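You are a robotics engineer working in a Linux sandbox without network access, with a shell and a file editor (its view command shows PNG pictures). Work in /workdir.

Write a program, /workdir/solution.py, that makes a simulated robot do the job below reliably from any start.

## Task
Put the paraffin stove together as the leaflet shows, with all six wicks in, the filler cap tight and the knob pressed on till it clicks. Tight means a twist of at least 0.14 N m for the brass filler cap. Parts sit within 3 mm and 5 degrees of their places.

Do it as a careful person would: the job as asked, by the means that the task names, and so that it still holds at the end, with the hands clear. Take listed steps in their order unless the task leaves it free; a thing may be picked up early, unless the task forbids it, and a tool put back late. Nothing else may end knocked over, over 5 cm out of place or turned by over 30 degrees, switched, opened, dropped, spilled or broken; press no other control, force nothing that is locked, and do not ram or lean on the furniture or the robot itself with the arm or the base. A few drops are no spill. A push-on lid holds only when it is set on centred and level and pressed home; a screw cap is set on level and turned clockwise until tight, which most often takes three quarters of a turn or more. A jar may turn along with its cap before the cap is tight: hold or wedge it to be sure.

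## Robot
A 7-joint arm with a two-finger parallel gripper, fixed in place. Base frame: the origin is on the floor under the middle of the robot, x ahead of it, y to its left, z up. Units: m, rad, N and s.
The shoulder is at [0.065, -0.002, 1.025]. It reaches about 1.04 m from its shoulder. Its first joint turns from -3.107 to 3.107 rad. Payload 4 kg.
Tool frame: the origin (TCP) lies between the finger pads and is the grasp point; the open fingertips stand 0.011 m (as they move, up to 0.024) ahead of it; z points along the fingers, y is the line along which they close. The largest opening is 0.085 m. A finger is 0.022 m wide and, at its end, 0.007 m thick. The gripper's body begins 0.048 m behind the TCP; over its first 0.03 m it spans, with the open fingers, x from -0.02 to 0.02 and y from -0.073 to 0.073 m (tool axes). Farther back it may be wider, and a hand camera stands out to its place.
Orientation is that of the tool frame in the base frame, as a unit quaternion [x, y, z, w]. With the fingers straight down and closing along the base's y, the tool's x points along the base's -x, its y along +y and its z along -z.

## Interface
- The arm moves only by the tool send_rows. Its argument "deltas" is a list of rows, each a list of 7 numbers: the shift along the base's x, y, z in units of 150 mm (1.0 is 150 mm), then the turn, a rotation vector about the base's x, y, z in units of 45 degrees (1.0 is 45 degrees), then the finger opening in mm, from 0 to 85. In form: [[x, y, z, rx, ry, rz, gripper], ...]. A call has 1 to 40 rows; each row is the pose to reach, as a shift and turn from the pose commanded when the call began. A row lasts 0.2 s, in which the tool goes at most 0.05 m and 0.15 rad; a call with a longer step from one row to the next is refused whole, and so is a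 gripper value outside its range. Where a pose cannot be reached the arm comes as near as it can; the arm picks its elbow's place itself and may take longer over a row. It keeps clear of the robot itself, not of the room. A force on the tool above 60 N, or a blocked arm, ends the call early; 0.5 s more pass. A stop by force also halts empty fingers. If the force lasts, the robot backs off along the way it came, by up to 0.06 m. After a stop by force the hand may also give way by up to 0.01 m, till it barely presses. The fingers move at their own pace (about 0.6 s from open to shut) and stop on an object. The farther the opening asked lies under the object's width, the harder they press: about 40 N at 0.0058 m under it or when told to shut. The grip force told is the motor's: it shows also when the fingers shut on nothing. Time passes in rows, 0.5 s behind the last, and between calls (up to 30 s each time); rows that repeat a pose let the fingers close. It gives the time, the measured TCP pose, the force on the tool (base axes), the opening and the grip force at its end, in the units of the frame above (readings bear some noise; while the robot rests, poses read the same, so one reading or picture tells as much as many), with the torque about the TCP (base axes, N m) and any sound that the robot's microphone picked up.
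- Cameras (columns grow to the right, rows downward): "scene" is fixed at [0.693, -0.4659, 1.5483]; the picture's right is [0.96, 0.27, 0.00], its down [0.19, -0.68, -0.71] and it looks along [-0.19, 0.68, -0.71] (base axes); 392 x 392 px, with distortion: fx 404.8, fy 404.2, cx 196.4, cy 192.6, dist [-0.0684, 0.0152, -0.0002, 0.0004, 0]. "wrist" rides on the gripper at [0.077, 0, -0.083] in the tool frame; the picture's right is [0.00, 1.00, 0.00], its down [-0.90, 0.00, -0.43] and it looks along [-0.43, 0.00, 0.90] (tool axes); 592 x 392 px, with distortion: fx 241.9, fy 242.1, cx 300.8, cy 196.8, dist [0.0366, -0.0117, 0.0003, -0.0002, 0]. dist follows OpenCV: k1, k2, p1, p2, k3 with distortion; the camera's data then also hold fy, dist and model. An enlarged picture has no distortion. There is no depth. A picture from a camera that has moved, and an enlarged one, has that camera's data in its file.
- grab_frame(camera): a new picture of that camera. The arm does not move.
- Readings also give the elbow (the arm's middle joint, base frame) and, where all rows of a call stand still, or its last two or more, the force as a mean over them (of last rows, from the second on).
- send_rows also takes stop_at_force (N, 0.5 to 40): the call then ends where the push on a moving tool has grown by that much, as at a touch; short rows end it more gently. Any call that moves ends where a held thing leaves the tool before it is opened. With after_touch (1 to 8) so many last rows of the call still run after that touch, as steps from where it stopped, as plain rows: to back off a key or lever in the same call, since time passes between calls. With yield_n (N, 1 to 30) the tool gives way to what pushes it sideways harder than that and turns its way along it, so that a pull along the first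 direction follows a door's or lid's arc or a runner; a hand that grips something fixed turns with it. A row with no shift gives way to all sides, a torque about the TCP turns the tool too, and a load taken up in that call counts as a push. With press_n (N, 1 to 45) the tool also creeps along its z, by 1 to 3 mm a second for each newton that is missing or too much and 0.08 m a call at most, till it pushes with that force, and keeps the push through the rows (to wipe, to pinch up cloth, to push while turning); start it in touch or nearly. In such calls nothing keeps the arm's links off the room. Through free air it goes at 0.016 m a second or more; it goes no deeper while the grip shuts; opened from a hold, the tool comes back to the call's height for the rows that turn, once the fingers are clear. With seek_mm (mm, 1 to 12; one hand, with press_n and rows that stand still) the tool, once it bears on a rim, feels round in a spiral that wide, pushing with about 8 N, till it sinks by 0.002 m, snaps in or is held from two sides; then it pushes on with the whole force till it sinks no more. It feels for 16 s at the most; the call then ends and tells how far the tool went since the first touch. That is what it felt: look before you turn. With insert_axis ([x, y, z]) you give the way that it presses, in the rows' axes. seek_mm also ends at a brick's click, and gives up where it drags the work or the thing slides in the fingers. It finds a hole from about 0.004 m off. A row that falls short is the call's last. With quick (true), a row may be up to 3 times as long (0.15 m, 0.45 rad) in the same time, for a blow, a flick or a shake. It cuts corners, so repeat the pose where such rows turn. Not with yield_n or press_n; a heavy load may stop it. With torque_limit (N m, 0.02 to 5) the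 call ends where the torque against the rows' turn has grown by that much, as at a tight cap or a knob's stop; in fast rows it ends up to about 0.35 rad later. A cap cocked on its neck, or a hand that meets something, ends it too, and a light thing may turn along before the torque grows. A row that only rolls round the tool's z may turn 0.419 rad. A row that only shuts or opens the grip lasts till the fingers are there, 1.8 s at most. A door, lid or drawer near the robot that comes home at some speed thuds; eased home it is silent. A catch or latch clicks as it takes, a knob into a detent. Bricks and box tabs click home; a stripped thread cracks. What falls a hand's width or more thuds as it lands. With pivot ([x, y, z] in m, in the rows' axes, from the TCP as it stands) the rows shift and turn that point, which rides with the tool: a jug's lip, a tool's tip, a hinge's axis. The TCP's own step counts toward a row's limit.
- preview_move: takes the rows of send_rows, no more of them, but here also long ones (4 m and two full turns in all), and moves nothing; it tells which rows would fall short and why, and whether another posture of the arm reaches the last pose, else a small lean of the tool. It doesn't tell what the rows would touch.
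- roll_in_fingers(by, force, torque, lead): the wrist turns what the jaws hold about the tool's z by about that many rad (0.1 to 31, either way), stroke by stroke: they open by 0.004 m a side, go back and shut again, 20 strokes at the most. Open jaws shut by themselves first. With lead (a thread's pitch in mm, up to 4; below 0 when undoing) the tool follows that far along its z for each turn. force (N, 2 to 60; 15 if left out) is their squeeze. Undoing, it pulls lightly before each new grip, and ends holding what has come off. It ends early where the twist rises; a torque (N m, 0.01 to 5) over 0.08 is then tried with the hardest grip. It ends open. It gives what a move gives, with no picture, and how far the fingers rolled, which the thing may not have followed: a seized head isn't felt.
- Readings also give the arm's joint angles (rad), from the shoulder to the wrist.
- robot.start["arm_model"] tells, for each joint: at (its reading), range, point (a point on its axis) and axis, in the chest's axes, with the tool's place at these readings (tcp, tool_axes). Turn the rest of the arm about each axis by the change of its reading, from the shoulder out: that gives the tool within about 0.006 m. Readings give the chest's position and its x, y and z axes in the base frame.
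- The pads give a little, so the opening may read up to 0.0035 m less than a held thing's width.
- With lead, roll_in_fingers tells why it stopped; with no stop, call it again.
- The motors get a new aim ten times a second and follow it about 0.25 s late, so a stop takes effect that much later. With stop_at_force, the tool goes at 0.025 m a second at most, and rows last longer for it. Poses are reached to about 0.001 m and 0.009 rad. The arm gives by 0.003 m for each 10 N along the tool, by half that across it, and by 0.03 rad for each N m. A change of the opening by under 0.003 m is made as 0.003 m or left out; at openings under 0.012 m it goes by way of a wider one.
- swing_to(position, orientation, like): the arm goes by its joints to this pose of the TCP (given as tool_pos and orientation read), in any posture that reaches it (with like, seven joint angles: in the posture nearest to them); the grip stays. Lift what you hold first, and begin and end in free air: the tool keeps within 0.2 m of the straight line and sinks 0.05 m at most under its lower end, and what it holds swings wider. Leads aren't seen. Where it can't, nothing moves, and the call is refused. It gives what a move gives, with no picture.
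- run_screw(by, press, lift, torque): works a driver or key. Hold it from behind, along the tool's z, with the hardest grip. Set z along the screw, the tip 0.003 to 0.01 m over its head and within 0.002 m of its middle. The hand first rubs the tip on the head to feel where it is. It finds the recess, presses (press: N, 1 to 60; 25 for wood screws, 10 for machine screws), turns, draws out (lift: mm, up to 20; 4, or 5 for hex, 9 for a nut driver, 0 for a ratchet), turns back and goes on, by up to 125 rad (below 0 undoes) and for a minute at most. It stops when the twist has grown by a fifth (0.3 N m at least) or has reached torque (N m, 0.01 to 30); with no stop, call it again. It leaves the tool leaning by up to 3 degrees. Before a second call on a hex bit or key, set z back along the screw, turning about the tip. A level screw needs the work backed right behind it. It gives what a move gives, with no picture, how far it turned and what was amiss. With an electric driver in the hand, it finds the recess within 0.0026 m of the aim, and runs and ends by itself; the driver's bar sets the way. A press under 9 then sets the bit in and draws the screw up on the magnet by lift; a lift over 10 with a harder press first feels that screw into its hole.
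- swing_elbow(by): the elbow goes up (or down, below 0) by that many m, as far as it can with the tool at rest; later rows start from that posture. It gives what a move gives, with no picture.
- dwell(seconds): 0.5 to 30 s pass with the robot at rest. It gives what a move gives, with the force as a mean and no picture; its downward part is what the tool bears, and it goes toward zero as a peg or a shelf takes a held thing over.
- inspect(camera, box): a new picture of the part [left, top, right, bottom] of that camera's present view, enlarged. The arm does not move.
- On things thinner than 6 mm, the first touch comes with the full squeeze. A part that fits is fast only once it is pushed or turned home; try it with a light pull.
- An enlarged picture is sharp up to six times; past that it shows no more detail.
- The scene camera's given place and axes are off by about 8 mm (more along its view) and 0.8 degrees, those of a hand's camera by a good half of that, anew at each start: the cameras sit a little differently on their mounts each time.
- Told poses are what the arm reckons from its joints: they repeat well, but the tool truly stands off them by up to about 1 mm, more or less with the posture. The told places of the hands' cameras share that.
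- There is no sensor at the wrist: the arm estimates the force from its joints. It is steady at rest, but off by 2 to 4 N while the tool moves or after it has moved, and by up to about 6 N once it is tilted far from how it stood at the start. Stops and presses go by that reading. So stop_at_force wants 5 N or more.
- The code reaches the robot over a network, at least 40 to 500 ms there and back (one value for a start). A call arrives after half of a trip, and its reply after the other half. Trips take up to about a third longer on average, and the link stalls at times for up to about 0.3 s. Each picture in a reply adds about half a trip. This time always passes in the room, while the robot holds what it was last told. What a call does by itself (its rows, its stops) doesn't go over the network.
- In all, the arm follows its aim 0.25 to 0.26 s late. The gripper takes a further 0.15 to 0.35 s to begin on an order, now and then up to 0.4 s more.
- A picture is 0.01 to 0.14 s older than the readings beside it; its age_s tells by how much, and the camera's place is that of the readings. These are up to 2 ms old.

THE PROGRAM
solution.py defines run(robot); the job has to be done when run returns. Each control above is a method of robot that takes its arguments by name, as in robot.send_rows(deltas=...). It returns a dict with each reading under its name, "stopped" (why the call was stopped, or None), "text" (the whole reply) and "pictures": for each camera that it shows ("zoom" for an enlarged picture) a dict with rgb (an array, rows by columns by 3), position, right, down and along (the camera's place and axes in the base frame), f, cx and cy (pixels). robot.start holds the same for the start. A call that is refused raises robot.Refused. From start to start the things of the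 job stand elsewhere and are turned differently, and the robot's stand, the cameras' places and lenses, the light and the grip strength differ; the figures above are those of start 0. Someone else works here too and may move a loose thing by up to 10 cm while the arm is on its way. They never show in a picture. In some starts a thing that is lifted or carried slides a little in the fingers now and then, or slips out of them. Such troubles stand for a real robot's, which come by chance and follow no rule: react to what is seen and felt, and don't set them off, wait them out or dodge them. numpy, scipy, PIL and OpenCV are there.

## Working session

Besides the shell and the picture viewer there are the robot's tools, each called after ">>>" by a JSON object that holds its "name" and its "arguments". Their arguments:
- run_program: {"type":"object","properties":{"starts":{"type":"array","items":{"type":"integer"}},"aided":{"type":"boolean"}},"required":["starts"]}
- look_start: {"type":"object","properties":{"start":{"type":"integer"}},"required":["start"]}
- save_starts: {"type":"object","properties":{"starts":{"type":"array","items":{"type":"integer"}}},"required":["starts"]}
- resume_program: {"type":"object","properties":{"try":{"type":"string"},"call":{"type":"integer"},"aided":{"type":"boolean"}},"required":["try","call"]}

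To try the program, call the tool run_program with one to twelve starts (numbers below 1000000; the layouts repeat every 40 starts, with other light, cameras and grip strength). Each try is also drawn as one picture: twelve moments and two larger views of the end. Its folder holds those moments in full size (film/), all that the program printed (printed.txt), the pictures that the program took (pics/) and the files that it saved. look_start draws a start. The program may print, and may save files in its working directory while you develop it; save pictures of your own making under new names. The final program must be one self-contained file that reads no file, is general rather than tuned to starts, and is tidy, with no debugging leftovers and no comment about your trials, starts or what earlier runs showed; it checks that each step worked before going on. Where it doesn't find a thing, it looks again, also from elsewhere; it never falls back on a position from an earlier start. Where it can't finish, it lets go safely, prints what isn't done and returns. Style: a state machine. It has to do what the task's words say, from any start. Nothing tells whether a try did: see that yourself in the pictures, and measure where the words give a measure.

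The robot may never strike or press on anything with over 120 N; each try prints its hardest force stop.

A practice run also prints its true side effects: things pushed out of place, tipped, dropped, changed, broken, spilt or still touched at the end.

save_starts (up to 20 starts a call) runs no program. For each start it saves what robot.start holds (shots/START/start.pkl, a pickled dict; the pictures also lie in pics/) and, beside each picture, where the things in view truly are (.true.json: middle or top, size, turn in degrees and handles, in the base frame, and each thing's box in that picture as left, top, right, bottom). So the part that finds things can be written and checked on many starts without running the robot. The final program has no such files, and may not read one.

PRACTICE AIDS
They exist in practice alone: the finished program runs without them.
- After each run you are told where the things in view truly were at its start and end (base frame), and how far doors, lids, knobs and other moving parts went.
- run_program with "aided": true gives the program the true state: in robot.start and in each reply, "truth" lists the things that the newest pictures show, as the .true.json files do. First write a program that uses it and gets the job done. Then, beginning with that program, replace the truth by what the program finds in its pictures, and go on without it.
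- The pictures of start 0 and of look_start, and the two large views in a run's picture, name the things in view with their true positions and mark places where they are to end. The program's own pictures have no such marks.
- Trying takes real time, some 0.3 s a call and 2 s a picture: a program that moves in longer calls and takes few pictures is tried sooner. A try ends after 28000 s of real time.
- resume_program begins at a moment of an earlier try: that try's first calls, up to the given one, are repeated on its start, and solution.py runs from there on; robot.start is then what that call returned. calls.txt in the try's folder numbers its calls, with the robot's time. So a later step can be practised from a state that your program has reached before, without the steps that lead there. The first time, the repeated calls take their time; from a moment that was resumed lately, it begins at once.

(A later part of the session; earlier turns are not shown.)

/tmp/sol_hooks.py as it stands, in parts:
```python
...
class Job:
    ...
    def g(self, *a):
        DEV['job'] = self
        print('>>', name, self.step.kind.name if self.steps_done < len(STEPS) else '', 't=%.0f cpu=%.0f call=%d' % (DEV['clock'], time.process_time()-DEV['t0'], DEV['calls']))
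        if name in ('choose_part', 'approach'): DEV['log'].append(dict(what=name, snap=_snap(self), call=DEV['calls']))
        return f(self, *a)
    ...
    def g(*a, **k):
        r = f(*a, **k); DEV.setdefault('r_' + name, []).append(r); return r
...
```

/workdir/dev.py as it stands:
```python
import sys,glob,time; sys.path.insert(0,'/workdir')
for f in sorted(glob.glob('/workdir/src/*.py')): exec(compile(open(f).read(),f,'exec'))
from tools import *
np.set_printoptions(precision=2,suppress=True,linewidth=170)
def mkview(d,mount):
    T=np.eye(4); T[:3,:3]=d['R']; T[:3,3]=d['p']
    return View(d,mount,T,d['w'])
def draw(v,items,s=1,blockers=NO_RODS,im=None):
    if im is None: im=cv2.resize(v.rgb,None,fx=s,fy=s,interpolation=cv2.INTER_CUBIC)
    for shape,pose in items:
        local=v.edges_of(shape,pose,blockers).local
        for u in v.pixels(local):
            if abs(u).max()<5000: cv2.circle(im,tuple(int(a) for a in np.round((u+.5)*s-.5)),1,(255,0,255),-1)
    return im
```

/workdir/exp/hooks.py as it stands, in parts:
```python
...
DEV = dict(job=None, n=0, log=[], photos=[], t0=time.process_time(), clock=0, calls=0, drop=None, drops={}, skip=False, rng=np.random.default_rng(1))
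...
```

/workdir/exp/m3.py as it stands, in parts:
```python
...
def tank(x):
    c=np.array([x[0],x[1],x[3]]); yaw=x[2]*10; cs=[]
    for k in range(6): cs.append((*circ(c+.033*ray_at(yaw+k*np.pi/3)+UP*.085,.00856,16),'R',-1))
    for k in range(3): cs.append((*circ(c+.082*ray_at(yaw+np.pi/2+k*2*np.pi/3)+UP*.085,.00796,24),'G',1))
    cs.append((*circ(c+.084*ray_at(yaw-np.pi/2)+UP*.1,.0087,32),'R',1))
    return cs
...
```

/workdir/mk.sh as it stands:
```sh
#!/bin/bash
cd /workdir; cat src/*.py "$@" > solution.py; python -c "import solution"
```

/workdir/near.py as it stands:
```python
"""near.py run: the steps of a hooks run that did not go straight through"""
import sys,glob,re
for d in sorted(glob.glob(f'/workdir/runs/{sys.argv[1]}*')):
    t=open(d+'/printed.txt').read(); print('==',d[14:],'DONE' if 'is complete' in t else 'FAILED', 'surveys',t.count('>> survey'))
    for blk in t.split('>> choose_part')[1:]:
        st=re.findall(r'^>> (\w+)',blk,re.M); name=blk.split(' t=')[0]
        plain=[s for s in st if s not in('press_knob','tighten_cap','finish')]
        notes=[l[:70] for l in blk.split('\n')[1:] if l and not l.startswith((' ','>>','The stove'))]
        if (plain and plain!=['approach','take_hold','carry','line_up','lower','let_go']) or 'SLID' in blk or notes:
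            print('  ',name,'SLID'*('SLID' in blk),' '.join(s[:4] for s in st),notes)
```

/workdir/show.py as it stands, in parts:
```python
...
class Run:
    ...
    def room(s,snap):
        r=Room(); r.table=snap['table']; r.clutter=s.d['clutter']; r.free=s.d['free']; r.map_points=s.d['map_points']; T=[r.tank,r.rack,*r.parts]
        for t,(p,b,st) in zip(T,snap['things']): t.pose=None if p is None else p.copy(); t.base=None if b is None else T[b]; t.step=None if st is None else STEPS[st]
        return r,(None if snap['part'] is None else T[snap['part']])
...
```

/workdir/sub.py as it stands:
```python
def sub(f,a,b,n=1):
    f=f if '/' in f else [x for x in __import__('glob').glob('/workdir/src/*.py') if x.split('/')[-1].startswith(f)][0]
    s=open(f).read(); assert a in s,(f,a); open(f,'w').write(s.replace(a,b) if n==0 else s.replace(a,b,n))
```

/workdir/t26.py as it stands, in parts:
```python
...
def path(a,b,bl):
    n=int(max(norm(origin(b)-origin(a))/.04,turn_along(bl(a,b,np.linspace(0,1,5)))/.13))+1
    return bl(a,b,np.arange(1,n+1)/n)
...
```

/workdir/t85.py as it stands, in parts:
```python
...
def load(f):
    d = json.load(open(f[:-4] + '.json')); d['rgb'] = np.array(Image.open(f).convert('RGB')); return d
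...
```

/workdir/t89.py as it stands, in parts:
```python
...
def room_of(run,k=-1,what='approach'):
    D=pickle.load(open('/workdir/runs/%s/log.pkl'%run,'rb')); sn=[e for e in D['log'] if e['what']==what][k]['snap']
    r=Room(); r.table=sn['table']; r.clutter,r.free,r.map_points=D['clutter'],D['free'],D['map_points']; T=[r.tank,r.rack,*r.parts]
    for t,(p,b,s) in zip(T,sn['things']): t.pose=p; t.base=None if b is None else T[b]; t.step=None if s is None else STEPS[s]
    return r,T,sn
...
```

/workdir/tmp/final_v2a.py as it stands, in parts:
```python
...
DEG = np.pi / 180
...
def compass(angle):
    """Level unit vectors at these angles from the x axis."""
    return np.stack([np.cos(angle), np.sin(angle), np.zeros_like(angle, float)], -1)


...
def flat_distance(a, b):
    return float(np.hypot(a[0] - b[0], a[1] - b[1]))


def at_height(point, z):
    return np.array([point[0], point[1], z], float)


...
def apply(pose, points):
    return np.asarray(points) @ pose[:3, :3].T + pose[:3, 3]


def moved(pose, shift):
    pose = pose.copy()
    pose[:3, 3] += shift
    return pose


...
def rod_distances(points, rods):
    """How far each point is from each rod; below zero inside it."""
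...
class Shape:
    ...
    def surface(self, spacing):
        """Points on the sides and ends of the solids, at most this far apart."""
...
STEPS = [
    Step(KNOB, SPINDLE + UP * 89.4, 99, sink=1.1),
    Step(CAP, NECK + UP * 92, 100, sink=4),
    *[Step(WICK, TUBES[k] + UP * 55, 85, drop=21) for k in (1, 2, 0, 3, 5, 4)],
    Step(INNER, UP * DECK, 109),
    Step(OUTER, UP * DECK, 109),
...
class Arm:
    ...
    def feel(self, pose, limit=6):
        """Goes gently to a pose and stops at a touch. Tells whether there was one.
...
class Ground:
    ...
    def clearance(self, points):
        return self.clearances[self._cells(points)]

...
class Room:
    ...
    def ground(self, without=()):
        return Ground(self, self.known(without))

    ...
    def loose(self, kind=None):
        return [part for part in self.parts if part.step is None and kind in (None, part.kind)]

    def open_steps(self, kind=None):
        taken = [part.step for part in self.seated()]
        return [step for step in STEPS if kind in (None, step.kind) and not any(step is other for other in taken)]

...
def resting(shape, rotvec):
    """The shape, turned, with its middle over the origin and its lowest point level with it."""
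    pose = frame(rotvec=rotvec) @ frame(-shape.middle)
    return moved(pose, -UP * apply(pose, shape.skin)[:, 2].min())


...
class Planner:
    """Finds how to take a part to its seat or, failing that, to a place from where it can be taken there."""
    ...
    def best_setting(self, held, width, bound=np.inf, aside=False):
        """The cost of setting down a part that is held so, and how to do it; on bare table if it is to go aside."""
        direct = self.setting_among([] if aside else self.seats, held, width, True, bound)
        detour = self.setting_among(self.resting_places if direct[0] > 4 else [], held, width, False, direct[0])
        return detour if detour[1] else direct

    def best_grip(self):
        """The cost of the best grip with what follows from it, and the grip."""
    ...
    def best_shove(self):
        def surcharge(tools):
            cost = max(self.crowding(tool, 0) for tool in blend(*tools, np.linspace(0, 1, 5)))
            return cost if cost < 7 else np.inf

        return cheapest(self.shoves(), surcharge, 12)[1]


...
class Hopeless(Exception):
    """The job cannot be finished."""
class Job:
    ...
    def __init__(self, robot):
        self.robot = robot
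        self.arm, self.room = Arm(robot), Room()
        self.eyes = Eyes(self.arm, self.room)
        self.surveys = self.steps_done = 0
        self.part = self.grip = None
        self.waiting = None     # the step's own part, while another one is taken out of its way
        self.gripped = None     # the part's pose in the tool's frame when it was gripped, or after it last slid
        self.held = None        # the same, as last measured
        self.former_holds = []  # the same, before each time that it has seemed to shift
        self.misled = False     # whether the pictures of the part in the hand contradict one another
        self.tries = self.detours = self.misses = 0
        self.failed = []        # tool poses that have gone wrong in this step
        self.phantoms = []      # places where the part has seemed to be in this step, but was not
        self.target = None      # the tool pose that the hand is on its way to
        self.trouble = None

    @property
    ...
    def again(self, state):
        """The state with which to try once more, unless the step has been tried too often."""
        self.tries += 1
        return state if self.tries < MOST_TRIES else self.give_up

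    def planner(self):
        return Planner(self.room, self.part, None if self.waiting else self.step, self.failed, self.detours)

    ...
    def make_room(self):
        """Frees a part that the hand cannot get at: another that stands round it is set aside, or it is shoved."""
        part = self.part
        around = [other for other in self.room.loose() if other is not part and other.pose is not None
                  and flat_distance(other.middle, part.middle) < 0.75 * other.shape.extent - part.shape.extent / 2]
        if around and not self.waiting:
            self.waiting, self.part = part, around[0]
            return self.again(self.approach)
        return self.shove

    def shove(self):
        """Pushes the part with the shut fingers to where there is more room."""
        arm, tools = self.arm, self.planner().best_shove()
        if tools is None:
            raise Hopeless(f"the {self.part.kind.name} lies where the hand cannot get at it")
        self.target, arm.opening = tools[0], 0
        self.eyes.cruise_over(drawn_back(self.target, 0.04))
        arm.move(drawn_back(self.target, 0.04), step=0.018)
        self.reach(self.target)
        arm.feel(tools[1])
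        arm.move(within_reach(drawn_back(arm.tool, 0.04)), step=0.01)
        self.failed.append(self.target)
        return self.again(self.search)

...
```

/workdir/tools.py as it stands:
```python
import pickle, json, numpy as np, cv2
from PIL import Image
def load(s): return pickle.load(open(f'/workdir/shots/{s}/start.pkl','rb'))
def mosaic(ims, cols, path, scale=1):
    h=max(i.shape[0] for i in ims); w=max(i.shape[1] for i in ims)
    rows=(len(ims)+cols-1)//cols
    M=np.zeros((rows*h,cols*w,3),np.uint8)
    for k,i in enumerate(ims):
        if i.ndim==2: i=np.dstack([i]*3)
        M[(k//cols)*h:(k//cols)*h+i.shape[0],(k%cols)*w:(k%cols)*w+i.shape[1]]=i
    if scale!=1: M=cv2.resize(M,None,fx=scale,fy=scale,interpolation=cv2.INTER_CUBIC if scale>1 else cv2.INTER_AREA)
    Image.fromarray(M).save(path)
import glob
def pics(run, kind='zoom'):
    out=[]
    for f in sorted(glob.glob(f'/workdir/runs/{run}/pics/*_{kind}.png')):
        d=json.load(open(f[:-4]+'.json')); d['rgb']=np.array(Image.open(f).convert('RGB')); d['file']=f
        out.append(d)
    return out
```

>>> {"name": "run_program", "arguments": {"starts": [248,250,251,253], "aided": true}}

```text
start 248: the program ran to its end; ended at 1512 s after 665 calls; force stops 0; side effects: none; picture: runs/043_start248/film.png
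truly, at the start (base frame, m): stove tank middle [0.425, 0.431, 0.79], turned -43.0 degrees; cotton wick middle [0.092, 0.566, 0.772], turned -40.0 degrees; cotton wick middle [0.124, 0.539, 0.772], turned -40.0 degrees; cotton wick middle [0.156, 0.512, 0.772], turned -40.0 degrees; cotton wick middle [0.188, 0.485, 0.772], turned -40.0 degrees; cotton wick middle [0.22, 0.458, 0.772], turned -40.0 degrees; cotton wick middle [0.12, 0.6, 0.772], turned -40.0 degrees; stove leg middle [0.184, 0.545, 0.818], turned -40.0 degrees; stove leg middle [0.216, 0.518, 0.818], turned -40.0 degrees; stove leg middle [0.248, 0.491, 0.818], turned -40.0 degrees; inner burner sleeve middle [0.529, 0.145, 0.77], turned -118.0 degrees; outer burner sleeve middle [0.468, 0.224, 0.775], turned -47.0 degrees; green chimney middle [0.314, 0.598, 0.787], turned 30.0 degrees; black top ring middle [0.672, 0.233, 0.748], turned -45.0 degrees; pan support middle [0.177, 0.798, 0.755], turned -128.0 degrees; brass filler cap middle [0.575, 0.088, 0.748], turned -98.0 degrees
truly, at the end (base frame, m): stove tank middle [0.428, 0.426, 0.79], turned -48.0 degrees; cotton wick middle [0.395, 0.419, 0.822], turned -78.0 degrees; cotton wick middle [0.405, 0.45, 0.822], turned -92.0 degrees; cotton wick middle [0.45, 0.401, 0.822], turned -77.0 degrees; cotton wick middle [0.438, 0.458, 0.822], turned 33.0 degrees; cotton wick middle [0.46, 0.433, 0.822], turned -18.0 degrees; cotton wick middle [0.283, 0.532, 0.767], turned -57.0 degrees; stove leg middle [0.349, 0.451, 0.868], turned -123.0 degrees; stove leg middle [0.445, 0.345, 0.868], turned -178.0 degrees; stove leg middle [0.488, 0.481, 0.868], turned 149.0 degrees; inner burner sleeve middle [0.428, 0.426, 0.855], turned -90.0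 degrees; outer burner sleeve middle [0.428, 0.426, 0.86], turned -20.0 degrees; green chimney middle [0.427, 0.426, 0.872], turned 10.0 degrees; black top ring middle [0.427, 0.426, 0.938], turned -48.0 degrees; pan support middle [0.428, 0.426, 0.941], turned -138.0 degrees; brass filler cap middle [0.365, 0.369, 0.837], turned -53.0 degrees

start 250: the program ran to its end; ended at 1725 s after 741 calls; force stops 0; side effects: none; picture: runs/043_start250/film.png
truly, at the start (base frame, m): stove tank middle [0.544, 0.398, 0.79], turned -44.0 degrees; cotton wick middle [0.186, 0.528, 0.772], turned -45.0 degrees; cotton wick middle [0.215, 0.498, 0.772], turned -45.0 degrees; cotton wick middle [0.245, 0.468, 0.772], turned -45.0 degrees; cotton wick middle [0.274, 0.438, 0.772], turned -45.0 degrees; cotton wick middle [0.304, 0.408, 0.772], turned -45.0 degrees; cotton wick middle [0.217, 0.558, 0.772], turned -45.0 degrees; stove leg middle [0.276, 0.499, 0.818], turned -45.0 degrees; stove leg middle [0.306, 0.469, 0.818], turned -45.0 degrees; stove leg middle [0.335, 0.439, 0.818], turned -45.0 degrees; inner burner sleeve middle [0.65, 0.092, 0.77], turned -20.0 degrees; outer burner sleeve middle [0.565, 0.171, 0.775], turned 134.0 degrees; green chimney middle [0.427, 0.595, 0.787], turned -30.0 degrees; black top ring middle [0.778, 0.198, 0.748], turned -45.0 degrees; pan support middle [0.394, 0.81, 0.755], turned 42.0 degrees; brass filler cap middle [0.721, -0.027, 0.748], turned 160.0 degrees
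truly, at the end (base frame, m): stove tank middle [0.545, 0.398, 0.79], turned -46.0 degrees; cotton wick middle [0.535, 0.366, 0.822], turned -76.0 degrees; cotton wick middle [0.521, 0.422, 0.822], turned -76.0 degrees; cotton wick middle [0.567, 0.375, 0.822], turned -91.0 degrees; cotton wick middle [0.554, 0.429, 0.822], turned -129.0 degrees; cotton wick middle [0.577, 0.406, 0.822], turned -61.0 degrees; cotton wick middle [0.513, 0.39, 0.822], turned -150.0 degrees; stove leg middle [0.466, 0.42, 0.868], turned -106.0 degrees; stove leg middle [0.565, 0.318, 0.868], turned 74.0 degrees; stove leg middle [0.604, 0.455, 0.868], turned -62.0 degrees; inner burner sleeve middle [0.545, 0.398, 0.855], turned 9.0 degrees; outer burner sleeve middle [0.544, 0.398, 0.86], turned 147.0 degrees; green chimney middle [0.546, 0.397, 0.872], turned -48.0 degrees; black top ring middle [0.545, 0.399, 0.938], turned -46.0 degrees; pan support middle [0.545, 0.399, 0.941], turned 44.0 degrees; brass filler cap middle [0.484, 0.34, 0.837], turned 174.0 degrees

start 251: the program ran to its end; ended at 1568 s after 705 calls; force stops 0; side effects: none; picture: runs/043_start251/film.png
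truly, at the start (base frame, m): stove tank middle [0.561, 0.338, 0.79], turned -45.0 degrees; cotton wick middle [0.176, 0.49, 0.772], turned -48.0 degrees; cotton wick middle [0.204, 0.459, 0.772], turned -48.0 degrees; cotton wick middle [0.232, 0.428, 0.772], turned -48.0 degrees; cotton wick middle [0.259, 0.396, 0.772], turned -48.0 degrees; cotton wick middle [0.287, 0.365, 0.772], turned -48.0 degrees; cotton wick middle [0.209, 0.52, 0.772], turned -48.0 degrees; stove leg middle [0.265, 0.457, 0.818], turned -48.0 degrees; stove leg middle [0.292, 0.425, 0.818], turned -48.0 degrees; stove leg middle [0.32, 0.394, 0.818], turned -48.0 degrees; inner burner sleeve middle [0.624, 0.042, 0.77], turned -49.0 degrees; outer burner sleeve middle [0.584, 0.125, 0.775], turned -45.0 degrees; green chimney middle [0.451, 0.496, 0.787], turned -39.0 degrees; black top ring middle [0.795, 0.113, 0.748], turned -42.0 degrees; pan support middle [0.303, 0.704, 0.755], turned 43.0 degrees; brass filler cap middle [0.726, -0.03, 0.748], turned 42.0 degrees
truly, at the end (base frame, m): stove tank middle [0.562, 0.335, 0.79], turned -48.0 degrees; cotton wick middle [0.53, 0.329, 0.822], turned -93.0 degrees; cotton wick middle [0.54, 0.36, 0.822], turned -63.0 degrees; cotton wick middle [0.585, 0.311, 0.822], turned -78.0 degrees; cotton wick middle [0.572, 0.367, 0.822], turned -108.0 degrees; cotton wick middle [0.595, 0.342, 0.822], turned -78.0 degrees; cotton wick middle [0.552, 0.304, 0.822], turned -94.0 degrees; stove leg middle [0.485, 0.361, 0.868], turned -123.0 degrees; stove leg middle [0.579, 0.256, 0.868], turned 104.0 degrees; stove leg middle [0.623, 0.391, 0.868], turned -66.0 degrees; inner burner sleeve middle [0.563, 0.335, 0.855], turned -22.0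 degrees; outer burner sleeve middle [0.562, 0.335, 0.86], turned -18.0 degrees; green chimney middle [0.563, 0.336, 0.872], turned -58.0 degrees; black top ring middle [0.562, 0.335, 0.938], turned -48.0 degrees; pan support middle [0.563, 0.337, 0.941], turned 42.0 degrees; brass filler cap middle [0.5, 0.279, 0.837], turned 73.0 degrees

start 253: the program ran to its end; ended at 1762 s after 710 calls; force stops 0; side effects: none; picture: runs/043_start253/film.png
truly, at the start (base frame, m): stove tank middle [0.513, 0.286, 0.79], turned -45.0 degrees; cotton wick middle [0.186, 0.449, 0.772], turned -60.0 degrees; cotton wick middle [0.207, 0.412, 0.772], turned -60.0 degrees; cotton wick middle [0.228, 0.376, 0.772], turned -60.0 degrees; cotton wick middle [0.249, 0.339, 0.772], turned -60.0 degrees; cotton wick middle [0.27, 0.303, 0.772], turned -60.0 degrees; cotton wick middle [0.224, 0.471, 0.772], turned -60.0 degrees; stove leg middle [0.266, 0.398, 0.818], turned -60.0 degrees; stove leg middle [0.287, 0.361, 0.818], turned -60.0 degrees; stove leg middle [0.308, 0.325, 0.818], turned -60.0 degrees; inner burner sleeve middle [0.592, 0.002, 0.77], turned -148.0 degrees; outer burner sleeve middle [0.549, 0.089, 0.775], turned -45.0 degrees; green chimney middle [0.381, 0.473, 0.787], turned -35.0 degrees; black top ring middle [0.749, 0.063, 0.748], turned -49.0 degrees; pan support middle [0.27, 0.608, 0.755], turned -127.0 degrees; brass filler cap middle [0.656, -0.051, 0.748], turned -48.0 degrees
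truly, at the end (base frame, m): stove tank middle [0.512, 0.286, 0.79], turned -45.0 degrees; cotton wick middle [0.48, 0.277, 0.822], turned -105.0 degrees; cotton wick middle [0.489, 0.308, 0.822], turned -76.0 degrees; cotton wick middle [0.535, 0.262, 0.822], turned -45.0 degrees; cotton wick middle [0.521, 0.317, 0.822], turned -71.0 degrees; cotton wick middle [0.545, 0.294, 0.822], turned -30.0 degrees; cotton wick middle [0.504, 0.254, 0.822], turned 103.0 degrees; stove leg middle [0.433, 0.307, 0.868], turned 20.0 degrees; stove leg middle [0.571, 0.344, 0.868], turned -121.0 degrees; stove leg middle [0.533, 0.206, 0.868], turned 165.0 degrees; inner burner sleeve middle [0.513, 0.285, 0.855], turned -118.0 degrees; outer burner sleeve middle [0.513, 0.285, 0.86], turned -29.0 degrees; green chimney middle [0.513, 0.285, 0.872], turned -50.0 degrees; black top ring middle [0.513, 0.284, 0.938], turned -45.0 degrees; pan support middle [0.514, 0.284, 0.941], turned -136.0 degrees; brass filler cap middle [0.453, 0.226, 0.837], turned -18.0 degrees
```

```bash
cd /workdir; python near.py 043 2>&1 | tail -50; grep -n "DROPPED" runs/043_start248/printed.txt
```

```text
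== 043_start248 DONE surveys 1
    wick  appr take carr reco sear appr take carr line lowe let_ ['carry: dropped on purpose']
    wick  appr take carr reco sear appr make shov give ['carry: dropped on purpose', 'shove: the wick lies where the hand cannot get at it', 'SKIPPING wick', 'Not done: wick, wick, inner sleeve, outer sleeve, chimney, leg, leg, l']
    chimney  appr take carr line carr line lowe let_ []
    leg  appr take carr reco sear appr take carr set_ sear appr take carr line lowe let_ ['carry: dropped on purpose']
    leg  appr take carr reco sear appr take carr line lowe let_ ['carry: dropped on purpose']
    leg  appr take carr reco sear appr reco sear appr take carr set_ sear appr take carr line lowe let_ ['carry: dropped on purpose', 'approach: the leg is not where it was']
    top ring  appr take carr carr line lowe let_ []
== 043_start250 DONE surveys 1
    knob  appr take carr reco sear appr take carr line lowe let_ pres ['carry: the part has left the fingers']
    wick  appr take carr reco sear appr take carr line lowe let_ ['carry: dropped on purpose']
    wick  appr take carr reco sear appr take carr set_ sear appr take carr line lowe let_ ['carry: dropped on purpose']
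    chimney  appr take carr reco sear appr take carr line lowe let_ ['carry: the part has left the fingers']
    leg  appr take carr reco sear appr take carr line lowe let_ ['carry: dropped on purpose']
    leg  appr take carr reco sear appr take carr line lowe line lowe line lowe carr set_ sear appr take carr line lowe let_ ['carry: dropped on purpose']
    leg  appr take carr reco sear appr take carr line lowe let_ ['carry: dropped on purpose']
    top ring  appr take carr carr line lowe let_ []
== 043_start251 DONE surveys 1
    wick  appr take carr reco sear appr take carr line lowe let_ ['carry: dropped on purpose']
    wick  appr take carr reco sear appr take carr line lowe let_ ['carry: dropped on purpose']
    leg  appr take carr reco sear appr take carr line lowe let_ ['carry: dropped on purpose']
    leg  appr take carr reco sear appr take carr line lowe let_ ['carry: dropped on purpose']
    leg  appr take carr reco sear appr take carr set_ sear appr take carr reco sear appr take carr line lowe let_ ['carry: dropped on purpose', 'carry: the part has left the fingers']
    top ring  appr take carr reco sear appr take carr reco sear appr take carr line lowe let_ ['carry: the part has left the fingers', 'carry: the part has left the fingers']
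== 043_start253 DONE surveys 1
    wick  appr take carr reco sear appr take carr line lowe let_ ['carry: dropped on purpose']
    wick  appr take carr reco sear appr take carr line lowe let_ ['carry: dropped on purpose']
    leg  appr take carr reco sear appr take carr line lowe let_ ['carry: dropped on purpose']
    leg  appr take carr reco sear appr take reco sear appr take carr set_ sear appr take carr line lowe line lowe let_ ['carry: dropped on purpose', 'take_hold: the fingers did not close on the leg']
    leg  appr take carr reco sear appr take carr set_ sear appr take carr line lowe let_ ['carry: dropped on purpose']
    top ring  appr take carr carr line lowe let_ []
72:   DROPPED on purpose at [341.7 446.1 930.1]
138:   DROPPED on purpose at [284.9 534.  930.2]
239:   DROPPED on purpose at [ 346.9  586.2 1072. ]
286:   DROPPED on purpose at [256.5 539.4 997.3]
318:   DROPPED on purpose at [276.9 621.8 926.5]
```

```bash
cd /workdir; n=$(grep -n "DROPPED" runs/043_start248/printed.txt | sed -n 2p | cut -d: -f1); m=$(grep -n "SKIPPING" runs/043_start248/printed.txt | head -1 | cut -d: -f1); sed -n "${n},$((m+3))p" runs/043_start248/printed.txt | cut -c1-200 | grep -v "score 0.[012]" | head -70
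```

```text
   DROPPED on purpose at [284.9 534.  930.2]
carry: dropped on purpose
>> recover wick t=498 cpu=256 call=233
>> search wick t=503 cpu=256 call=236
      measure_stove v [94] scores 0.74 (428.6 427.8 0.0) tilt 0.0 dir 0 yaw -47.7 | T-e [-0.4 -2.   0.5] tilt 0 yaw -48.0
      locate v [95, 96, 97] candidates 9 cpu 306
      confirm v [98, 99, 100] LOCATE wick score 0.48 size 99 (283.7 533.5 0.0) tilt 0.0 dir -107 yaw -0.1 | T-e [-0.4 -1.5  0.5] tilt 0 yaw -57.0
>> approach wick t=571 cpu=309 call=253
>> make_room wick t=571 cpu=311 call=253
>> shove wick t=571 cpu=311 call=253
shove: the wick lies where the hand cannot get at it
SKIPPING wick
>> give_up wick t=571 cpu=317 call=253
Not done: wick, wick, inner sleeve, outer sleeve, chimney, leg, leg, leg, top ring, pan support
>> choose_part wick t=584 cpu=317 call=254
```

```bash
cd /workdir; cat exp/hooks.py; cat exp/quit.py exp/drops2.py; cat t89.py
```

```text
# ======== development hooks
import pickle, time, functools, sys
np.set_printoptions(precision=1, suppress=True, linewidth=200)
DEV = dict(job=None, n=0, log=[], photos=[], t0=time.process_time(), clock=0, calls=0, drop=None, drops={}, skip=False, rng=np.random.default_rng(1))
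def _pose_txt(p):
    if p is None: return 'None'
    j = DEV['job']; z = j.room.table
    return '(%.1f %.1f %.1f) tilt %.1f dir %.0f yaw %.1f' % (p[0,3]*1e3, p[1,3]*1e3, (p[2,3]-z)*1e3, tilt_of(p)/DEG, bearing(axis(p))/DEG, yaw(p)/DEG)
def _snap(job):
    r = job.room; T = [r.tank, r.rack, *r.parts]
    return dict(mount=job.arm.mount.offset, table=r.table, opening=job.arm.opening, tool=job.arm.tool, width=job.arm.width, done=job.steps_done, part=T.index(job.part) if job.part in T else None,
        things=[(None if t.pose is None else t.pose.copy(), T.index(t.base) if t.base else None, [s is t.step for s in STEPS].index(True) if t.step else None) for t in T])
def _state(name):
    f = getattr(Job, name)
    @functools.wraps(f)
    def g(self, *a):
        DEV['job'] = self
        print('>>', name, self.step.kind.name if self.steps_done < len(STEPS) else '', 't=%.0f cpu=%.0f call=%d' % (DEV['clock'], time.process_time()-DEV['t0'], DEV['calls']))
        if name in ('choose_part', 'approach'): DEV['log'].append(dict(what=name, snap=_snap(self), call=DEV['calls']))
        return f(self, *a)
    setattr(Job, name, g)
for _n in 'find_tank survey choose_part search approach make_room shove take_hold carry line_up lower let_go set_down press_knob tighten_cap recover give_up finish'.split(): _state(_n)
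_read0 = Arm._read
def _read(self, r):
    DEV['clock'] = r.get('clock', 0); DEV['q'] = r.get('joint angles')
    extra = [l for l in r.get('text','').split('\n') if l and l.split(':')[0] not in ('clock','tool_pos','orientation','wrist_force','moment','gripper_width','grasp_force','joint angles','elbow','chest position','chest axes','mean force') and 'joints allow' not in l]
    if r.get('stopped') or r.get('heard') or ('out of reach' in r.get('text','') and 'short by' in r['text']):
        print('   !!', (r.get('stopped') or '').replace('the force on the tool changed by as much as was asked; the commanded pose now lies on the row\'s line, as far along as the tool got','TOUCH'), '|', r.get('heard'), '| F', np.array(r['wrist_force']), 'w %.1f' % (r['gripper_width']*1e3), 'tcp', np.array(r['tool_pos'])*1e3, 'q', np.array(r['joint angles']), [e[:190] for e in extra if not e.startswith(('stopped','heard','stops so'))])
    return _read0(self, r)
Arm._read = _read
_photo0 = Arm.photo
def _photo(self, *a, **k):
    v = _photo0(self, *a, **k); v.n = DEV['n']; DEV['n'] += 1; DEV['photos'].append(dict(tool=v.tool, width=v.width, truth=DEV.get('truth'), clock=DEV['clock'], tag=DEV.get('tag')))
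    return v
Arm.photo = _photo
TN = {'knob':'red wick knob','filler cap':'brass filler cap','wick':'cotton wick','inner sleeve':'inner burner sleeve','outer sleeve':'outer burner sleeve','chimney':'green chimney','leg':'stove leg','top ring':'black top ring','pan support':'pan support','tank':'stove tank'}
def _true(kind, pose):
    T = DEV.get('truth') or []
    T = T.get('things', []) if isinstance(T, dict) else T
    L = [t for t in T if t['name'] == TN[kind.name]]
    if not L or pose is None: return ''
    c = apply(pose, kind.shape.middle)
    t = min(L, key=lambda t: norm(t['centre'] - c))
    return '| T-e %s tilt %s yaw %s' % ((t['centre'] - c) * 1e3, t['tilt'], t['yaw'])
def _keep(name, *results):
    f = globals()[name]
    def g(*a, **k):
        r = f(*a, **k); DEV.setdefault('r_' + name, []).append(r); return r
    globals()[name] = g
_keep('fit'); _keep('settle')
def _eye(name, report):
    f = getattr(Eyes, name)
    def g(self, *a, **k):
        job = DEV['job']; snap = _snap(job); n0 = DEV['n']; DEV['r_fit'] = []; DEV['r_settle'] = []; t0 = time.process_time()
        r = f(self, *a, **k)
        ns = [v.n for v in a[1]] if name == 'locate' else list(range(n0, DEV['n']))
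        print('     ', name, 'v', ns, report(self, r, *a))
        DEV['log'].append(dict(what=name, snap=snap, after=_snap(job), views=ns, args=[x for x in a if isinstance(x, np.ndarray)], result=tuple(r) if isinstance(r, Match) else r, call=DEV['calls']))
        return r
    setattr(Eyes, name, g)
_eye('measure_loose', lambda e, r, p: 'score %.2f %s %s' % (DEV['r_settle'][-1].score, _pose_txt(DEV['r_settle'][-1].pose), _true(p.kind, DEV['r_settle'][-1].pose)))
_eye('measure_stove', lambda e, r, *a: 'scores %s %s %s' % (' '.join('%.2f' % m.score for m in DEV['r_settle']), _pose_txt(e.room.tank.pose), _true(TANK, e.room.tank.pose)))
_eye('measure_held', lambda e, r, p, h: '%s %s change %s %.1fdeg w %.1f %s' % (' '.join('%.2f/%.0f' % (m.score, m.merit) for m in DEV['r_fit'][:3]), 'SLID' * int(r[1]), (origin(e.arm.tool @ r[0]) - origin(e.arm.tool @ h)) * 1e3, turn_along([r[0], h]) / DEG, e.arm.width * 1e3, _true(p.kind, e.arm.tool @ r[0])))
_eye('measure_seated', lambda e, r, p, *a: '%s score %.2f off %s tilt %.1f yaw %.1f %s' % (' '.join('%.2f/%.0f' % (m.score, m.merit) for m in DEV['r_fit']), r.score, (origin(r.pose) - origin(e.room.seat(DEV['job'].step))) * 1e3, tilt_of(r.pose) / DEG, wrap(yaw(r.pose) - yaw(e.room.tank.pose), p.kind.symmetry or 1e-3) / DEG, _true(p.kind, r.pose)))
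_eye('locate', lambda e, r, p, *a: 'candidates %d cpu %.0f' % (len(r), time.process_time() - DEV['t0']))
_eye('confirm', lambda e, r, p, *a: 'LOCATE %s score %.2f size %.0f %s %s' % (p.kind.name, r.score, r.size, _pose_txt(r.pose), _true(p.kind, r.pose)))
def _tool_txt(t): return 'rel %.0f pitch %.0f roll %.0f' % (wrap(heading_of(t)-azimuth_of(origin(t)))/DEG, pitch_of(t)/DEG, np.arcsin(t[2,1])/DEG)
_bg0 = Planner.best_grip
def _bg(self):
    c, g = _bg0(self)
    if g is not None: print('      grip cost %.2f' % c, g.family, _tool_txt(g.tool), 'crowd %.1f' % self.crowding(g.tool, g.opening), 'open %.0f' % ((g.opening - g.width) * 1e3), _pose_txt(self.part.pose))
    return c, g
Planner.best_grip = _bg
_bs0 = Planner.best_setting
def _bs(self, held, width, bound=np.inf, aside=False):
    c, s = _bs0(self, held, width, bound, aside)
    if s is not None and np.isinf(bound): print('      setting cost %.2f' % c, 'seat' if s.on_seat else 'ASIDE', _tool_txt(s.tool), _pose_txt(s.tool @ held))
    return c, s
Planner.best_setting = _bs
_sh0 = Planner.best_shove
def _sh(self):
    t = _sh0(self)
    if t is not None: print('      SHOVE', _tool_txt(t[0]), origin(t[0]) * 1e3, (origin(t[1]) - origin(t[0])) * 1e3)
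    return t
Planner.best_shove = _sh
_route0 = route
def route(start, goal, balls, columns, table, spacing, ground=None):
    way = _route0(start, goal, balls, columns, table, spacing, ground)
    job = DEV['job']
    if ground:
        DEV['log'].append(dict(what='route', snap=_snap(job), way=np.array(way), load=balls[-1], goal=goal))
        key = job.steps_done
        if DEV['drops'].get(key, 0) > 0:
            pts = [origin(start) + UP * h for h in np.arange(0, way[0][2,3] - start[2,3], .016)] + [origin(p) for p in way]
            pts = [p for p in pts if p[2] > start[2,3] + 0.05] or pts[-1:]
            DEV['drop'] = pts[DEV['rng'].integers(len(pts))]
    return way
_send0 = Arm._send
def _send(self, poses, **o):
    if DEV['drop'] is not None and self.holding:
        hit = [k for k, p in enumerate(poses) if norm(origin(p) - DEV['drop']) < 0.016]
        if hit:
            k = max(hit[0] - 1, 0); poses = (poses + poses[-1:] * 3)[:k + 4][:40]; DEV['drop'] = None; DEV['drops'][DEV['job'].steps_done] -= 1
            rows = [[*(origin(p) - origin(self.aim)) / 0.15, *rotvec_of(p @ inverse(self.aim)) / (np.pi / 4), 0 if i < k else min(self.width * 1e3 + 14, 85)] for i, p in enumerate(poses)]
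            self.holding = False; self._read(self.robot.send_rows(deltas=np.array(rows).tolist())); self._read(self.robot.dwell(seconds=.6)); self.opening = self.width
            print('   DROPPED on purpose at', origin(self.tool) * 1e3); raise Slipped('dropped on purpose')
    return _send0(self, poses, **o)
Arm._send = _send
class _Counter:
    def __init__(s, r): s._r = r
    def __getattr__(s, n):
        a = getattr(s._r, n)
        if n in ('Refused', 'start'): return a
        def f(**k):
            DEV['calls'] += 1
            r = a(**k)
            if r.get('truth') is not None: DEV['truth'] = r['truth']
            return r
        return f
_give0 = Job.give_up
def _give(self):
    if not DEV['skip'] or self.part is None or self.step.kind in (RING, PAN): return _give0(self)
    if self.step.kind is LEG: STEPS[14:] = []
    if self.waiting: self.part = self.waiting
    print('SKIPPING', self.step.kind.name); _give0(self)
    if self.arm.holding: self.release()
    self.part.lose(); self.part.kind = RACK; self.steps_done += 1
    return self.choose_part
Job.give_up = _give
def run(robot):
    try:
        job = Job(_Counter(robot)); DEV['job'] = job
        DEV['rng'] = np.random.default_rng(int(abs(robot.start['tool_pos'][0]) * 1e6) + DEV.get('seed', 0))
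        job.run()
    except Exception:
        import traceback; traceback.print_exc(file=sys.stdout); print('CRASH')
    finally:
        r = job.room
        pickle.dump(dict(log=DEV['log'], photos=DEV['photos'], clutter=r.clutter, free=r.free, map_points=r.map_points, cam=job.arm.camera_in_tool), open('log.pkl', 'wb'))
        print(' ' * 3000)
Job.give_up = _give0
_lu = Job.line_up
def _line_up(self):
    if self.step.kind is (LEG if self.robot.start['tool_pos'][0] * 1e4 % 2 < 1 or 1 else RING): raise Hopeless('on purpose')
    return _lu(self)
Job.line_up = _line_up

DEV['drops'] = {0: 1, 1: 1, 9: 1, 11: 1, 12: 1, 14: 1}; DEV['skip'] = True; DEV['seed'] = 5
"""how lying legs and wicks are gripped, all over the table"""
from dev import *
import time
from multiprocessing import Pool
def room_of(run,k=-1,what='approach'):
    D=pickle.load(open('/workdir/runs/%s/log.pkl'%run,'rb')); sn=[e for e in D['log'] if e['what']==what][k]['snap']
    r=Room(); r.table=sn['table']; r.clutter,r.free,r.map_points=D['clutter'],D['free'],D['map_points']; T=[r.tank,r.rack,*r.parts]
    for t,(p,b,s) in zip(T,sn['things']): t.pose=p; t.base=None if b is None else T[b]; t.step=None if s is None else STEPS[s]
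    return r,T,sn
def depth(g,kind):
    """how far the pads reach past the part's axis, in mm, at best"""
    a,d=origin(g.held),axis(g.held); pts=a+np.linspace(0,2*kind.shape.extent,300)[:,None]*d
    ok=abs(pts[:,0])<.008
    return (fingertip(g.width)-pts[ok,2]).max()*1e3 if ok.any() else np.nan
def one(a):
    run,seed=a; rng=np.random.default_rng(seed)
    D=pickle.load(open('/workdir/runs/%s/log.pkl'%run,'rb')); L=[e for e in D['log'] if e['what']=='approach']
    want=13 if seed%2 else 7
    k=[i for i,e in enumerate(L) if e['snap']['done']==want][0]; r,T,sn=room_of(run,k); part=T[sn['part']]; part.base=None; g0=r.ground([part])
    while True:
        spot=origin(r.tank.pose)+compass(rng.uniform(0,7))*rng.uniform(.11,.36)
        pose=moved(resting(part.shape,compass(rng.uniform(0,7))*part.kind.tilts[1]*DEG),spot)
        if g0.clearance(apply(pose,part.shape.skin)).min()>0.001 and flat_distance(spot,SHOULDER)>.62: break
    part.pose=pose; t=time.process_time(); P=Planner(r,part,STEPS[want],[],0); c,g=P.best_grip()
    sh=None if g else P.best_shove()
    return part.kind.name,flat_distance(spot,SHOULDER),c,(depth(g,part.kind),np.arcsin(g.tool[2,1])/DEG) if g else None,None if sh is None else (origin(sh[1])-origin(sh[0]))@compass(azimuth_of(spot))*1e3,time.process_time()-t
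if __name__=='__main__':
    for k in (-13,-12,-11):
        r,T,sn=room_of('041_start248',k); part=T[sn['part']]; c,g=Planner(r,part,STEPS[sn['done']],[],0).best_grip()
        print(np.round(part.middle,3),'%.1f'%c,g and (g.family,'depth %.1f roll %.0f'%(depth(g,part.kind),np.arcsin(g.tool[2,1])/DEG)))
    R=Pool().map(one,[('041_start%d'%s,n+100*s) for s in (240,241,243,245,246,249) for n in range(16)])
    for name in ('leg','wick'):
        X=[x for x in R if x[0]==name]
        print(name,len(X),'firm',sum(1 for x in X if x[3] and x[3][0]>=2.5),'marginal',[(round(x[1],2),round(x[3][0],1),round(x[3][1])) for x in X if x[3] and x[3][0]<2.5],'shove',[(round(x[1],2),round(x[4])) for x in X if x[4] is not None],'none',[round(x[1],2) for x in X if not x[3] and x[4] is None],'cpu %.0f'%max(x[5] for x in X))
```

```bash
cd /workdir; python - <<'E'
import sys; sys.path.insert(0,'/workdir')
from sub import sub
sub('f_','''    def open_steps(self, kind=None):''','''    def neighbours(self, part):
        """The other loose parts that are close enough to be in the hand's way at a part, the nearest first."""
        gaps = {other: rod_distances(part.skin, other.rods).min()
                for other in self.loose() if other is not part and other.pose is not None}
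        return sorted((other for other in gaps if gaps[other] < 0.08), key=gaps.get)

    def open_steps(self, kind=None):''')
sub('h_','''        """Frees a part that the hand cannot get at: another that stands round it is set aside, or it is shoved."""
        part = self.part
        around = [other for other in self.room.loose() if other is not part and other.pose is not None
                  and flat_distance(other.middle, part.middle) < 0.75 * other.shape.extent - part.shape.extent / 2]
        if around and not self.waiting:
            self.waiting, self.part = part, around[0]
            return self.again(self.approach)
        return self.shove

    def shove(self):
        """Pushes the part with the shut fingers to where there is more room."""
        arm, tools = self.arm, self.planner().best_shove()
        if tools is None:
            raise Hopeless(f"the {self.part.kind.name} lies where the hand cannot get at it")
        self.target, arm.opening = tools[0], 0
''','''        """Frees a part that the hand cannot get at: it is shoved, or a part that hems it in is set aside first."""
        part = self.part
        neighbours = [] if self.waiting else self.room.neighbours(part)
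        around = [other for other in neighbours
                  if flat_distance(other.middle, part.middle) < 0.75 * other.shape.extent - part.shape.extent / 2]
        self.push = None if around else self.planner().best_shove()
        if self.push:
            return self.shove
        if not neighbours:
            raise Hopeless(f"the {part.kind.name} lies where the hand cannot get at it")
        self.waiting, self.part = part, (around or neighbours)[0]
        return self.again(self.approach)

    def shove(self):
        """Pushes the part with the shut fingers to where there is more room."""
        arm = self.arm
        self.target, arm.opening = self.push[0], 0
''')
sub('h_','arm.feel(tools[1])','arm.feel(self.push[1])')
sub('h_','''        self.target = None      # the tool pose that the hand is on its way to
''','''        self.target = None      # the tool pose that the hand is on its way to
        self.push = None        # the tool poses between which the part is shoved
''')
E
./mk.sh; awk 'length>120' src/*.py; cat dev.py | head -20
cat > t90.py <<'E'
"""parts dropped at random near the stove: can they be had, and does setting a neighbour aside help?"""
from t89 import *
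def one(a):
    run,seed=a; rng=np.random.default_rng(seed)
    D=pickle.load(open('/workdir/runs/%s/log.pkl'%run,'rb')); L=[e for e in D['log'] if e['what']=='approach']
    want=(4,6,12)[seed%3]
    k=[i for i,e in enumerate(L) if e['snap']['done']==want][0]; r,T,sn=room_of(run,k); part=T[sn['part']]; home=part.middle; part.base=None; g0=r.ground([part])
    tilt=0 if seed%3==0 else part.kind.tilts[1]
    for _ in range(5000):
        s=rng.uniform(0,1); spot=at_height(home*s+r.tank.middle*(1-s),r.table)+np.r_[rng.normal(0,.045,2),0]
        pose=moved(resting(part.shape,compass(rng.uniform(0,7))*tilt*DEG),spot)
        if g0.clearance(apply(pose,part.shape.surface(.004))).min()>0.001: break
    part.pose=pose; t=time.process_time(); out=[]
    for _ in range(4):
        P=Planner(r,part,STEPS[want],[],0)
        if P.best_grip()[1]: out.append('grip'); break
        if P.best_shove(): out.append('shove'); break
        N=r.neighbours(part)
        if not N: out.append('none'); break
        P=Planner(r,N[0],None,[],0); c,g=P.best_grip()
        if g is None: out.append(N[0].kind.name+' stuck'); break
        N[0].pose=P.best_setting(g.held,g.width)[1].tool@g.held; N[0].base=None; out.append(N[0].kind.name+'(%.0f)'%c)
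    return (part.kind.name,tilt),' '.join(out),time.process_time()-t
if __name__=='__main__':
    from collections import Counter
    r,T,sn=room_of('043_start248',[i for i,e in enumerate([e for e in pickle.load(open('/workdir/runs/043_start248/log.pkl','rb'))['log'] if e['what']=='approach']) if e['snap']['done']==6][-1]); part=T[sn['part']]
    N=r.neighbours(part); print(np.round(part.middle,3),[n.kind.name for n in N]); P=Planner(r,N[0],None,[],0); c,g=P.best_grip(); N[0].pose=P.best_setting(g.held,g.width)[1].tool@g.held; print(c,N[0].middle, Planner(r,part,STEPS[6],[],0).best_grip()[0])
    R=Pool().map(one,[('041_start%d'%s,n+300*s) for s in (240,241,243,245,246,248,249) for n in range(24)])
    for key in sorted(set(x[0] for x in R)): print(key,Counter(x[1] for x in R if x[0]==key))
    print('cpu',max(x[2] for x in R))
E
time timeout 570 python t90.py
```

```text
import sys,glob,time; sys.path.insert(0,'/workdir')
for f in sorted(glob.glob('/workdir/src/*.py')): exec(compile(open(f).read(),f,'exec'))
from tools import *
np.set_printoptions(precision=2,suppress=True,linewidth=170)
def mkview(d,mount):
    T=np.eye(4); T[:3,:3]=d['R']; T[:3,3]=d['p']
    return View(d,mount,T,d['w'])
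def draw(v,items,s=1,blockers=NO_RODS,im=None):
    if im is None: im=cv2.resize(v.rgb,None,fx=s,fy=s,interpolation=cv2.INTER_CUBIC)
    for shape,pose in items:
        local=v.edges_of(shape,pose,blockers).local
        for u in v.pixels(local):
            if abs(u).max()<5000: cv2.circle(im,tuple(int(a) for a in np.round((u+.5)*s-.5)),1,(255,0,255),-1)
    return im
[0.28 0.53 0.77] ['chimney', 'leg', 'leg']
6.1059653961705305 [0.3  0.65 0.79] 1.134613238996311
('leg', 88.7) Counter({'grip': 56})
('wick', 0) Counter({'grip': 54, 'chimney(6) grip': 2})
('wick', 90) Counter({'grip': 36, 'shove': 17, 'leg(23) chimney(6) leg(27) grip': 1, 'chimney(6) shove': 1, 'chimney(6) leg(31) shove': 1})
cpu 23.12543671200001
real	8m36.617s
user	16m33.945s
sys	0m1.630s
```

```bash
cd /workdir; cat > exp/drops4.py <<'E'
DEV['skip'] = True; DEV['seed'] = 77
DEV['drops'] = {k: 1 for k in (3, 6)}
E
./mk.sh exp/hooks.py exp/drops4.py; cp -r src src_v12
```

```text
(no output)
```

>>> {"name": "run_program", "arguments": {"starts": [248,288,328], "aided": true}}

```text
start 248: the program ran to its end; ended at 1184 s after 595 calls; force stops 0; side effects: none; picture: runs/044_start248/film.png
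truly, at the start (base frame, m): stove tank middle [0.425, 0.431, 0.79], turned -43.0 degrees; cotton wick middle [0.092, 0.566, 0.772], turned -40.0 degrees; cotton wick middle [0.124, 0.539, 0.772], turned -40.0 degrees; cotton wick middle [0.156, 0.512, 0.772], turned -40.0 degrees; cotton wick middle [0.188, 0.485, 0.772], turned -40.0 degrees; cotton wick middle [0.22, 0.458, 0.772], turned -40.0 degrees; cotton wick middle [0.12, 0.6, 0.772], turned -40.0 degrees; stove leg middle [0.184, 0.545, 0.818], turned -40.0 degrees; stove leg middle [0.216, 0.518, 0.818], turned -40.0 degrees; stove leg middle [0.248, 0.491, 0.818], turned -40.0 degrees; inner burner sleeve middle [0.529, 0.145, 0.77], turned -118.0 degrees; outer burner sleeve middle [0.468, 0.224, 0.775], turned -47.0 degrees; green chimney middle [0.314, 0.598, 0.787], turned 30.0 degrees; black top ring middle [0.672, 0.233, 0.748], turned -45.0 degrees; pan support middle [0.177, 0.798, 0.755], turned -128.0 degrees; brass filler cap middle [0.575, 0.088, 0.748], turned -98.0 degrees
truly, at the end (base frame, m): stove tank middle [0.429, 0.426, 0.79], turned -48.0 degrees; cotton wick middle [0.396, 0.419, 0.822], turned -63.0 degrees; cotton wick middle [0.407, 0.45, 0.822], turned -63.0 degrees; cotton wick middle [0.451, 0.401, 0.822], turned -64.0 degrees; cotton wick middle [0.439, 0.457, 0.822], turned 31.0 degrees; cotton wick middle [0.46, 0.433, 0.822], turned 8.0 degrees; cotton wick middle [0.419, 0.395, 0.822], turned -169.0 degrees; stove leg middle [0.445, 0.346, 0.868], turned -34.0 degrees; stove leg middle [0.351, 0.452, 0.868], turned -124.0 degrees; stove leg middle [0.49, 0.48, 0.868], turned -93.0 degrees; inner burner sleeve middle [0.429, 0.426, 0.855], turned -74.0 degrees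; outer burner sleeve middle [0.429, 0.426, 0.86], turned -21.0 degrees; green chimney middle [0.429, 0.427, 0.872], turned 15.0 degrees; black top ring middle [0.428, 0.427, 0.938], turned -49.0 degrees; pan support middle [0.429, 0.426, 0.941], turned -139.0 degrees; brass filler cap middle [0.366, 0.37, 0.837], turned -55.0 degrees

start 288: the program ran to its end; ended at 1188 s after 586 calls; force stops 0; side effects: none; picture: runs/044_start288/film.png
truly, at the start (base frame, m): stove tank middle [0.425, 0.431, 0.79], turned -43.0 degrees; cotton wick middle [0.092, 0.566, 0.772], turned -40.0 degrees; cotton wick middle [0.124, 0.539, 0.772], turned -40.0 degrees; cotton wick middle [0.156, 0.512, 0.772], turned -40.0 degrees; cotton wick middle [0.188, 0.485, 0.772], turned -40.0 degrees; cotton wick middle [0.22, 0.458, 0.772], turned -40.0 degrees; cotton wick middle [0.12, 0.6, 0.772], turned -40.0 degrees; stove leg middle [0.184, 0.545, 0.818], turned -40.0 degrees; stove leg middle [0.216, 0.518, 0.818], turned -40.0 degrees; stove leg middle [0.248, 0.491, 0.818], turned -40.0 degrees; inner burner sleeve middle [0.529, 0.145, 0.77], turned -118.0 degrees; outer burner sleeve middle [0.468, 0.224, 0.775], turned -47.0 degrees; green chimney middle [0.314, 0.598, 0.787], turned 30.0 degrees; black top ring middle [0.672, 0.233, 0.748], turned -45.0 degrees; pan support middle [0.177, 0.798, 0.755], turned -128.0 degrees; brass filler cap middle [0.575, 0.088, 0.748], turned -98.0 degrees
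truly, at the end (base frame, m): stove tank middle [0.429, 0.425, 0.79], turned -48.0 degrees; cotton wick middle [0.419, 0.394, 0.822], turned -94.0 degrees; cotton wick middle [0.452, 0.401, 0.822], turned -78.0 degrees; cotton wick middle [0.439, 0.456, 0.822], turned -49.0 degrees; cotton wick middle [0.397, 0.418, 0.822], turned 27.0 degrees; cotton wick middle [0.461, 0.432, 0.822], turned -18.0 degrees; cotton wick middle [0.407, 0.449, 0.822], turned -63.0 degrees; stove leg middle [0.446, 0.345, 0.868], turned -19.0 degrees; stove leg middle [0.351, 0.451, 0.868], turned -123.0 degrees; stove leg middle [0.49, 0.48, 0.868], turned -64.0 degrees; inner burner sleeve middle [0.429, 0.426, 0.855], turned -76.0 degrees; outer burner sleeve middle [0.43, 0.425, 0.86], turned -36.0 degrees; green chimney middle [0.43, 0.425, 0.872], turned 12.0 degrees; black top ring middle [0.43, 0.425, 0.938], turned -48.0 degrees; pan support middle [0.43, 0.425, 0.941], turned -139.0 degrees; brass filler cap middle [0.367, 0.369, 0.837], turned -54.0 degrees

start 328: the program ran to its end; ended at 1575 s after 652 calls; force stops 0; side effects: none; picture: runs/044_start328/film.png
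truly, at the start (base frame, m): stove tank middle [0.425, 0.431, 0.79], turned -43.0 degrees; cotton wick middle [0.092, 0.566, 0.772], turned -40.0 degrees; cotton wick middle [0.124, 0.539, 0.772], turned -40.0 degrees; cotton wick middle [0.156, 0.512, 0.772], turned -40.0 degrees; cotton wick middle [0.188, 0.485, 0.772], turned -40.0 degrees; cotton wick middle [0.22, 0.458, 0.772], turned -40.0 degrees; cotton wick middle [0.12, 0.6, 0.772], turned -40.0 degrees; stove leg middle [0.184, 0.545, 0.818], turned -40.0 degrees; stove leg middle [0.216, 0.518, 0.818], turned -40.0 degrees; stove leg middle [0.248, 0.491, 0.818], turned -40.0 degrees; inner burner sleeve middle [0.529, 0.145, 0.77], turned -118.0 degrees; outer burner sleeve middle [0.468, 0.224, 0.775], turned -47.0 degrees; green chimney middle [0.314, 0.598, 0.787], turned 30.0 degrees; black top ring middle [0.672, 0.233, 0.748], turned -45.0 degrees; pan support middle [0.177, 0.798, 0.755], turned -128.0 degrees; brass filler cap middle [0.575, 0.088, 0.748], turned -98.0 degrees
truly, at the end (base frame, m): stove tank middle [0.427, 0.428, 0.79], turned -46.0 degrees; cotton wick middle [0.418, 0.397, 0.822], turned -122.0 degrees; cotton wick middle [0.449, 0.404, 0.822], turned -76.0 degrees; cotton wick middle [0.437, 0.46, 0.822], turned -63.0 degrees; cotton wick middle [0.395, 0.421, 0.822], turned -31.0 degrees; cotton wick middle [0.459, 0.435, 0.822], turned -16.0 degrees; cotton wick middle [0.404, 0.452, 0.822], turned -47.0 degrees; stove leg middle [0.447, 0.348, 0.868], turned -10.0 degrees; stove leg middle [0.348, 0.451, 0.868], turned -121.0 degrees; stove leg middle [0.487, 0.485, 0.868], turned -61.0 degrees; inner burner sleeve middle [0.427, 0.429, 0.855], turned -87.0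 degrees; outer burner sleeve middle [0.428, 0.428, 0.86], turned -35.0 degrees; green chimney middle [0.426, 0.429, 0.872], turned 14.0 degrees; black top ring middle [0.427, 0.428, 0.938], turned 73.0 degrees; pan support middle [0.427, 0.429, 0.941], turned -139.0 degrees; brass filler cap middle [0.366, 0.37, 0.837], turned -24.0 degrees
```

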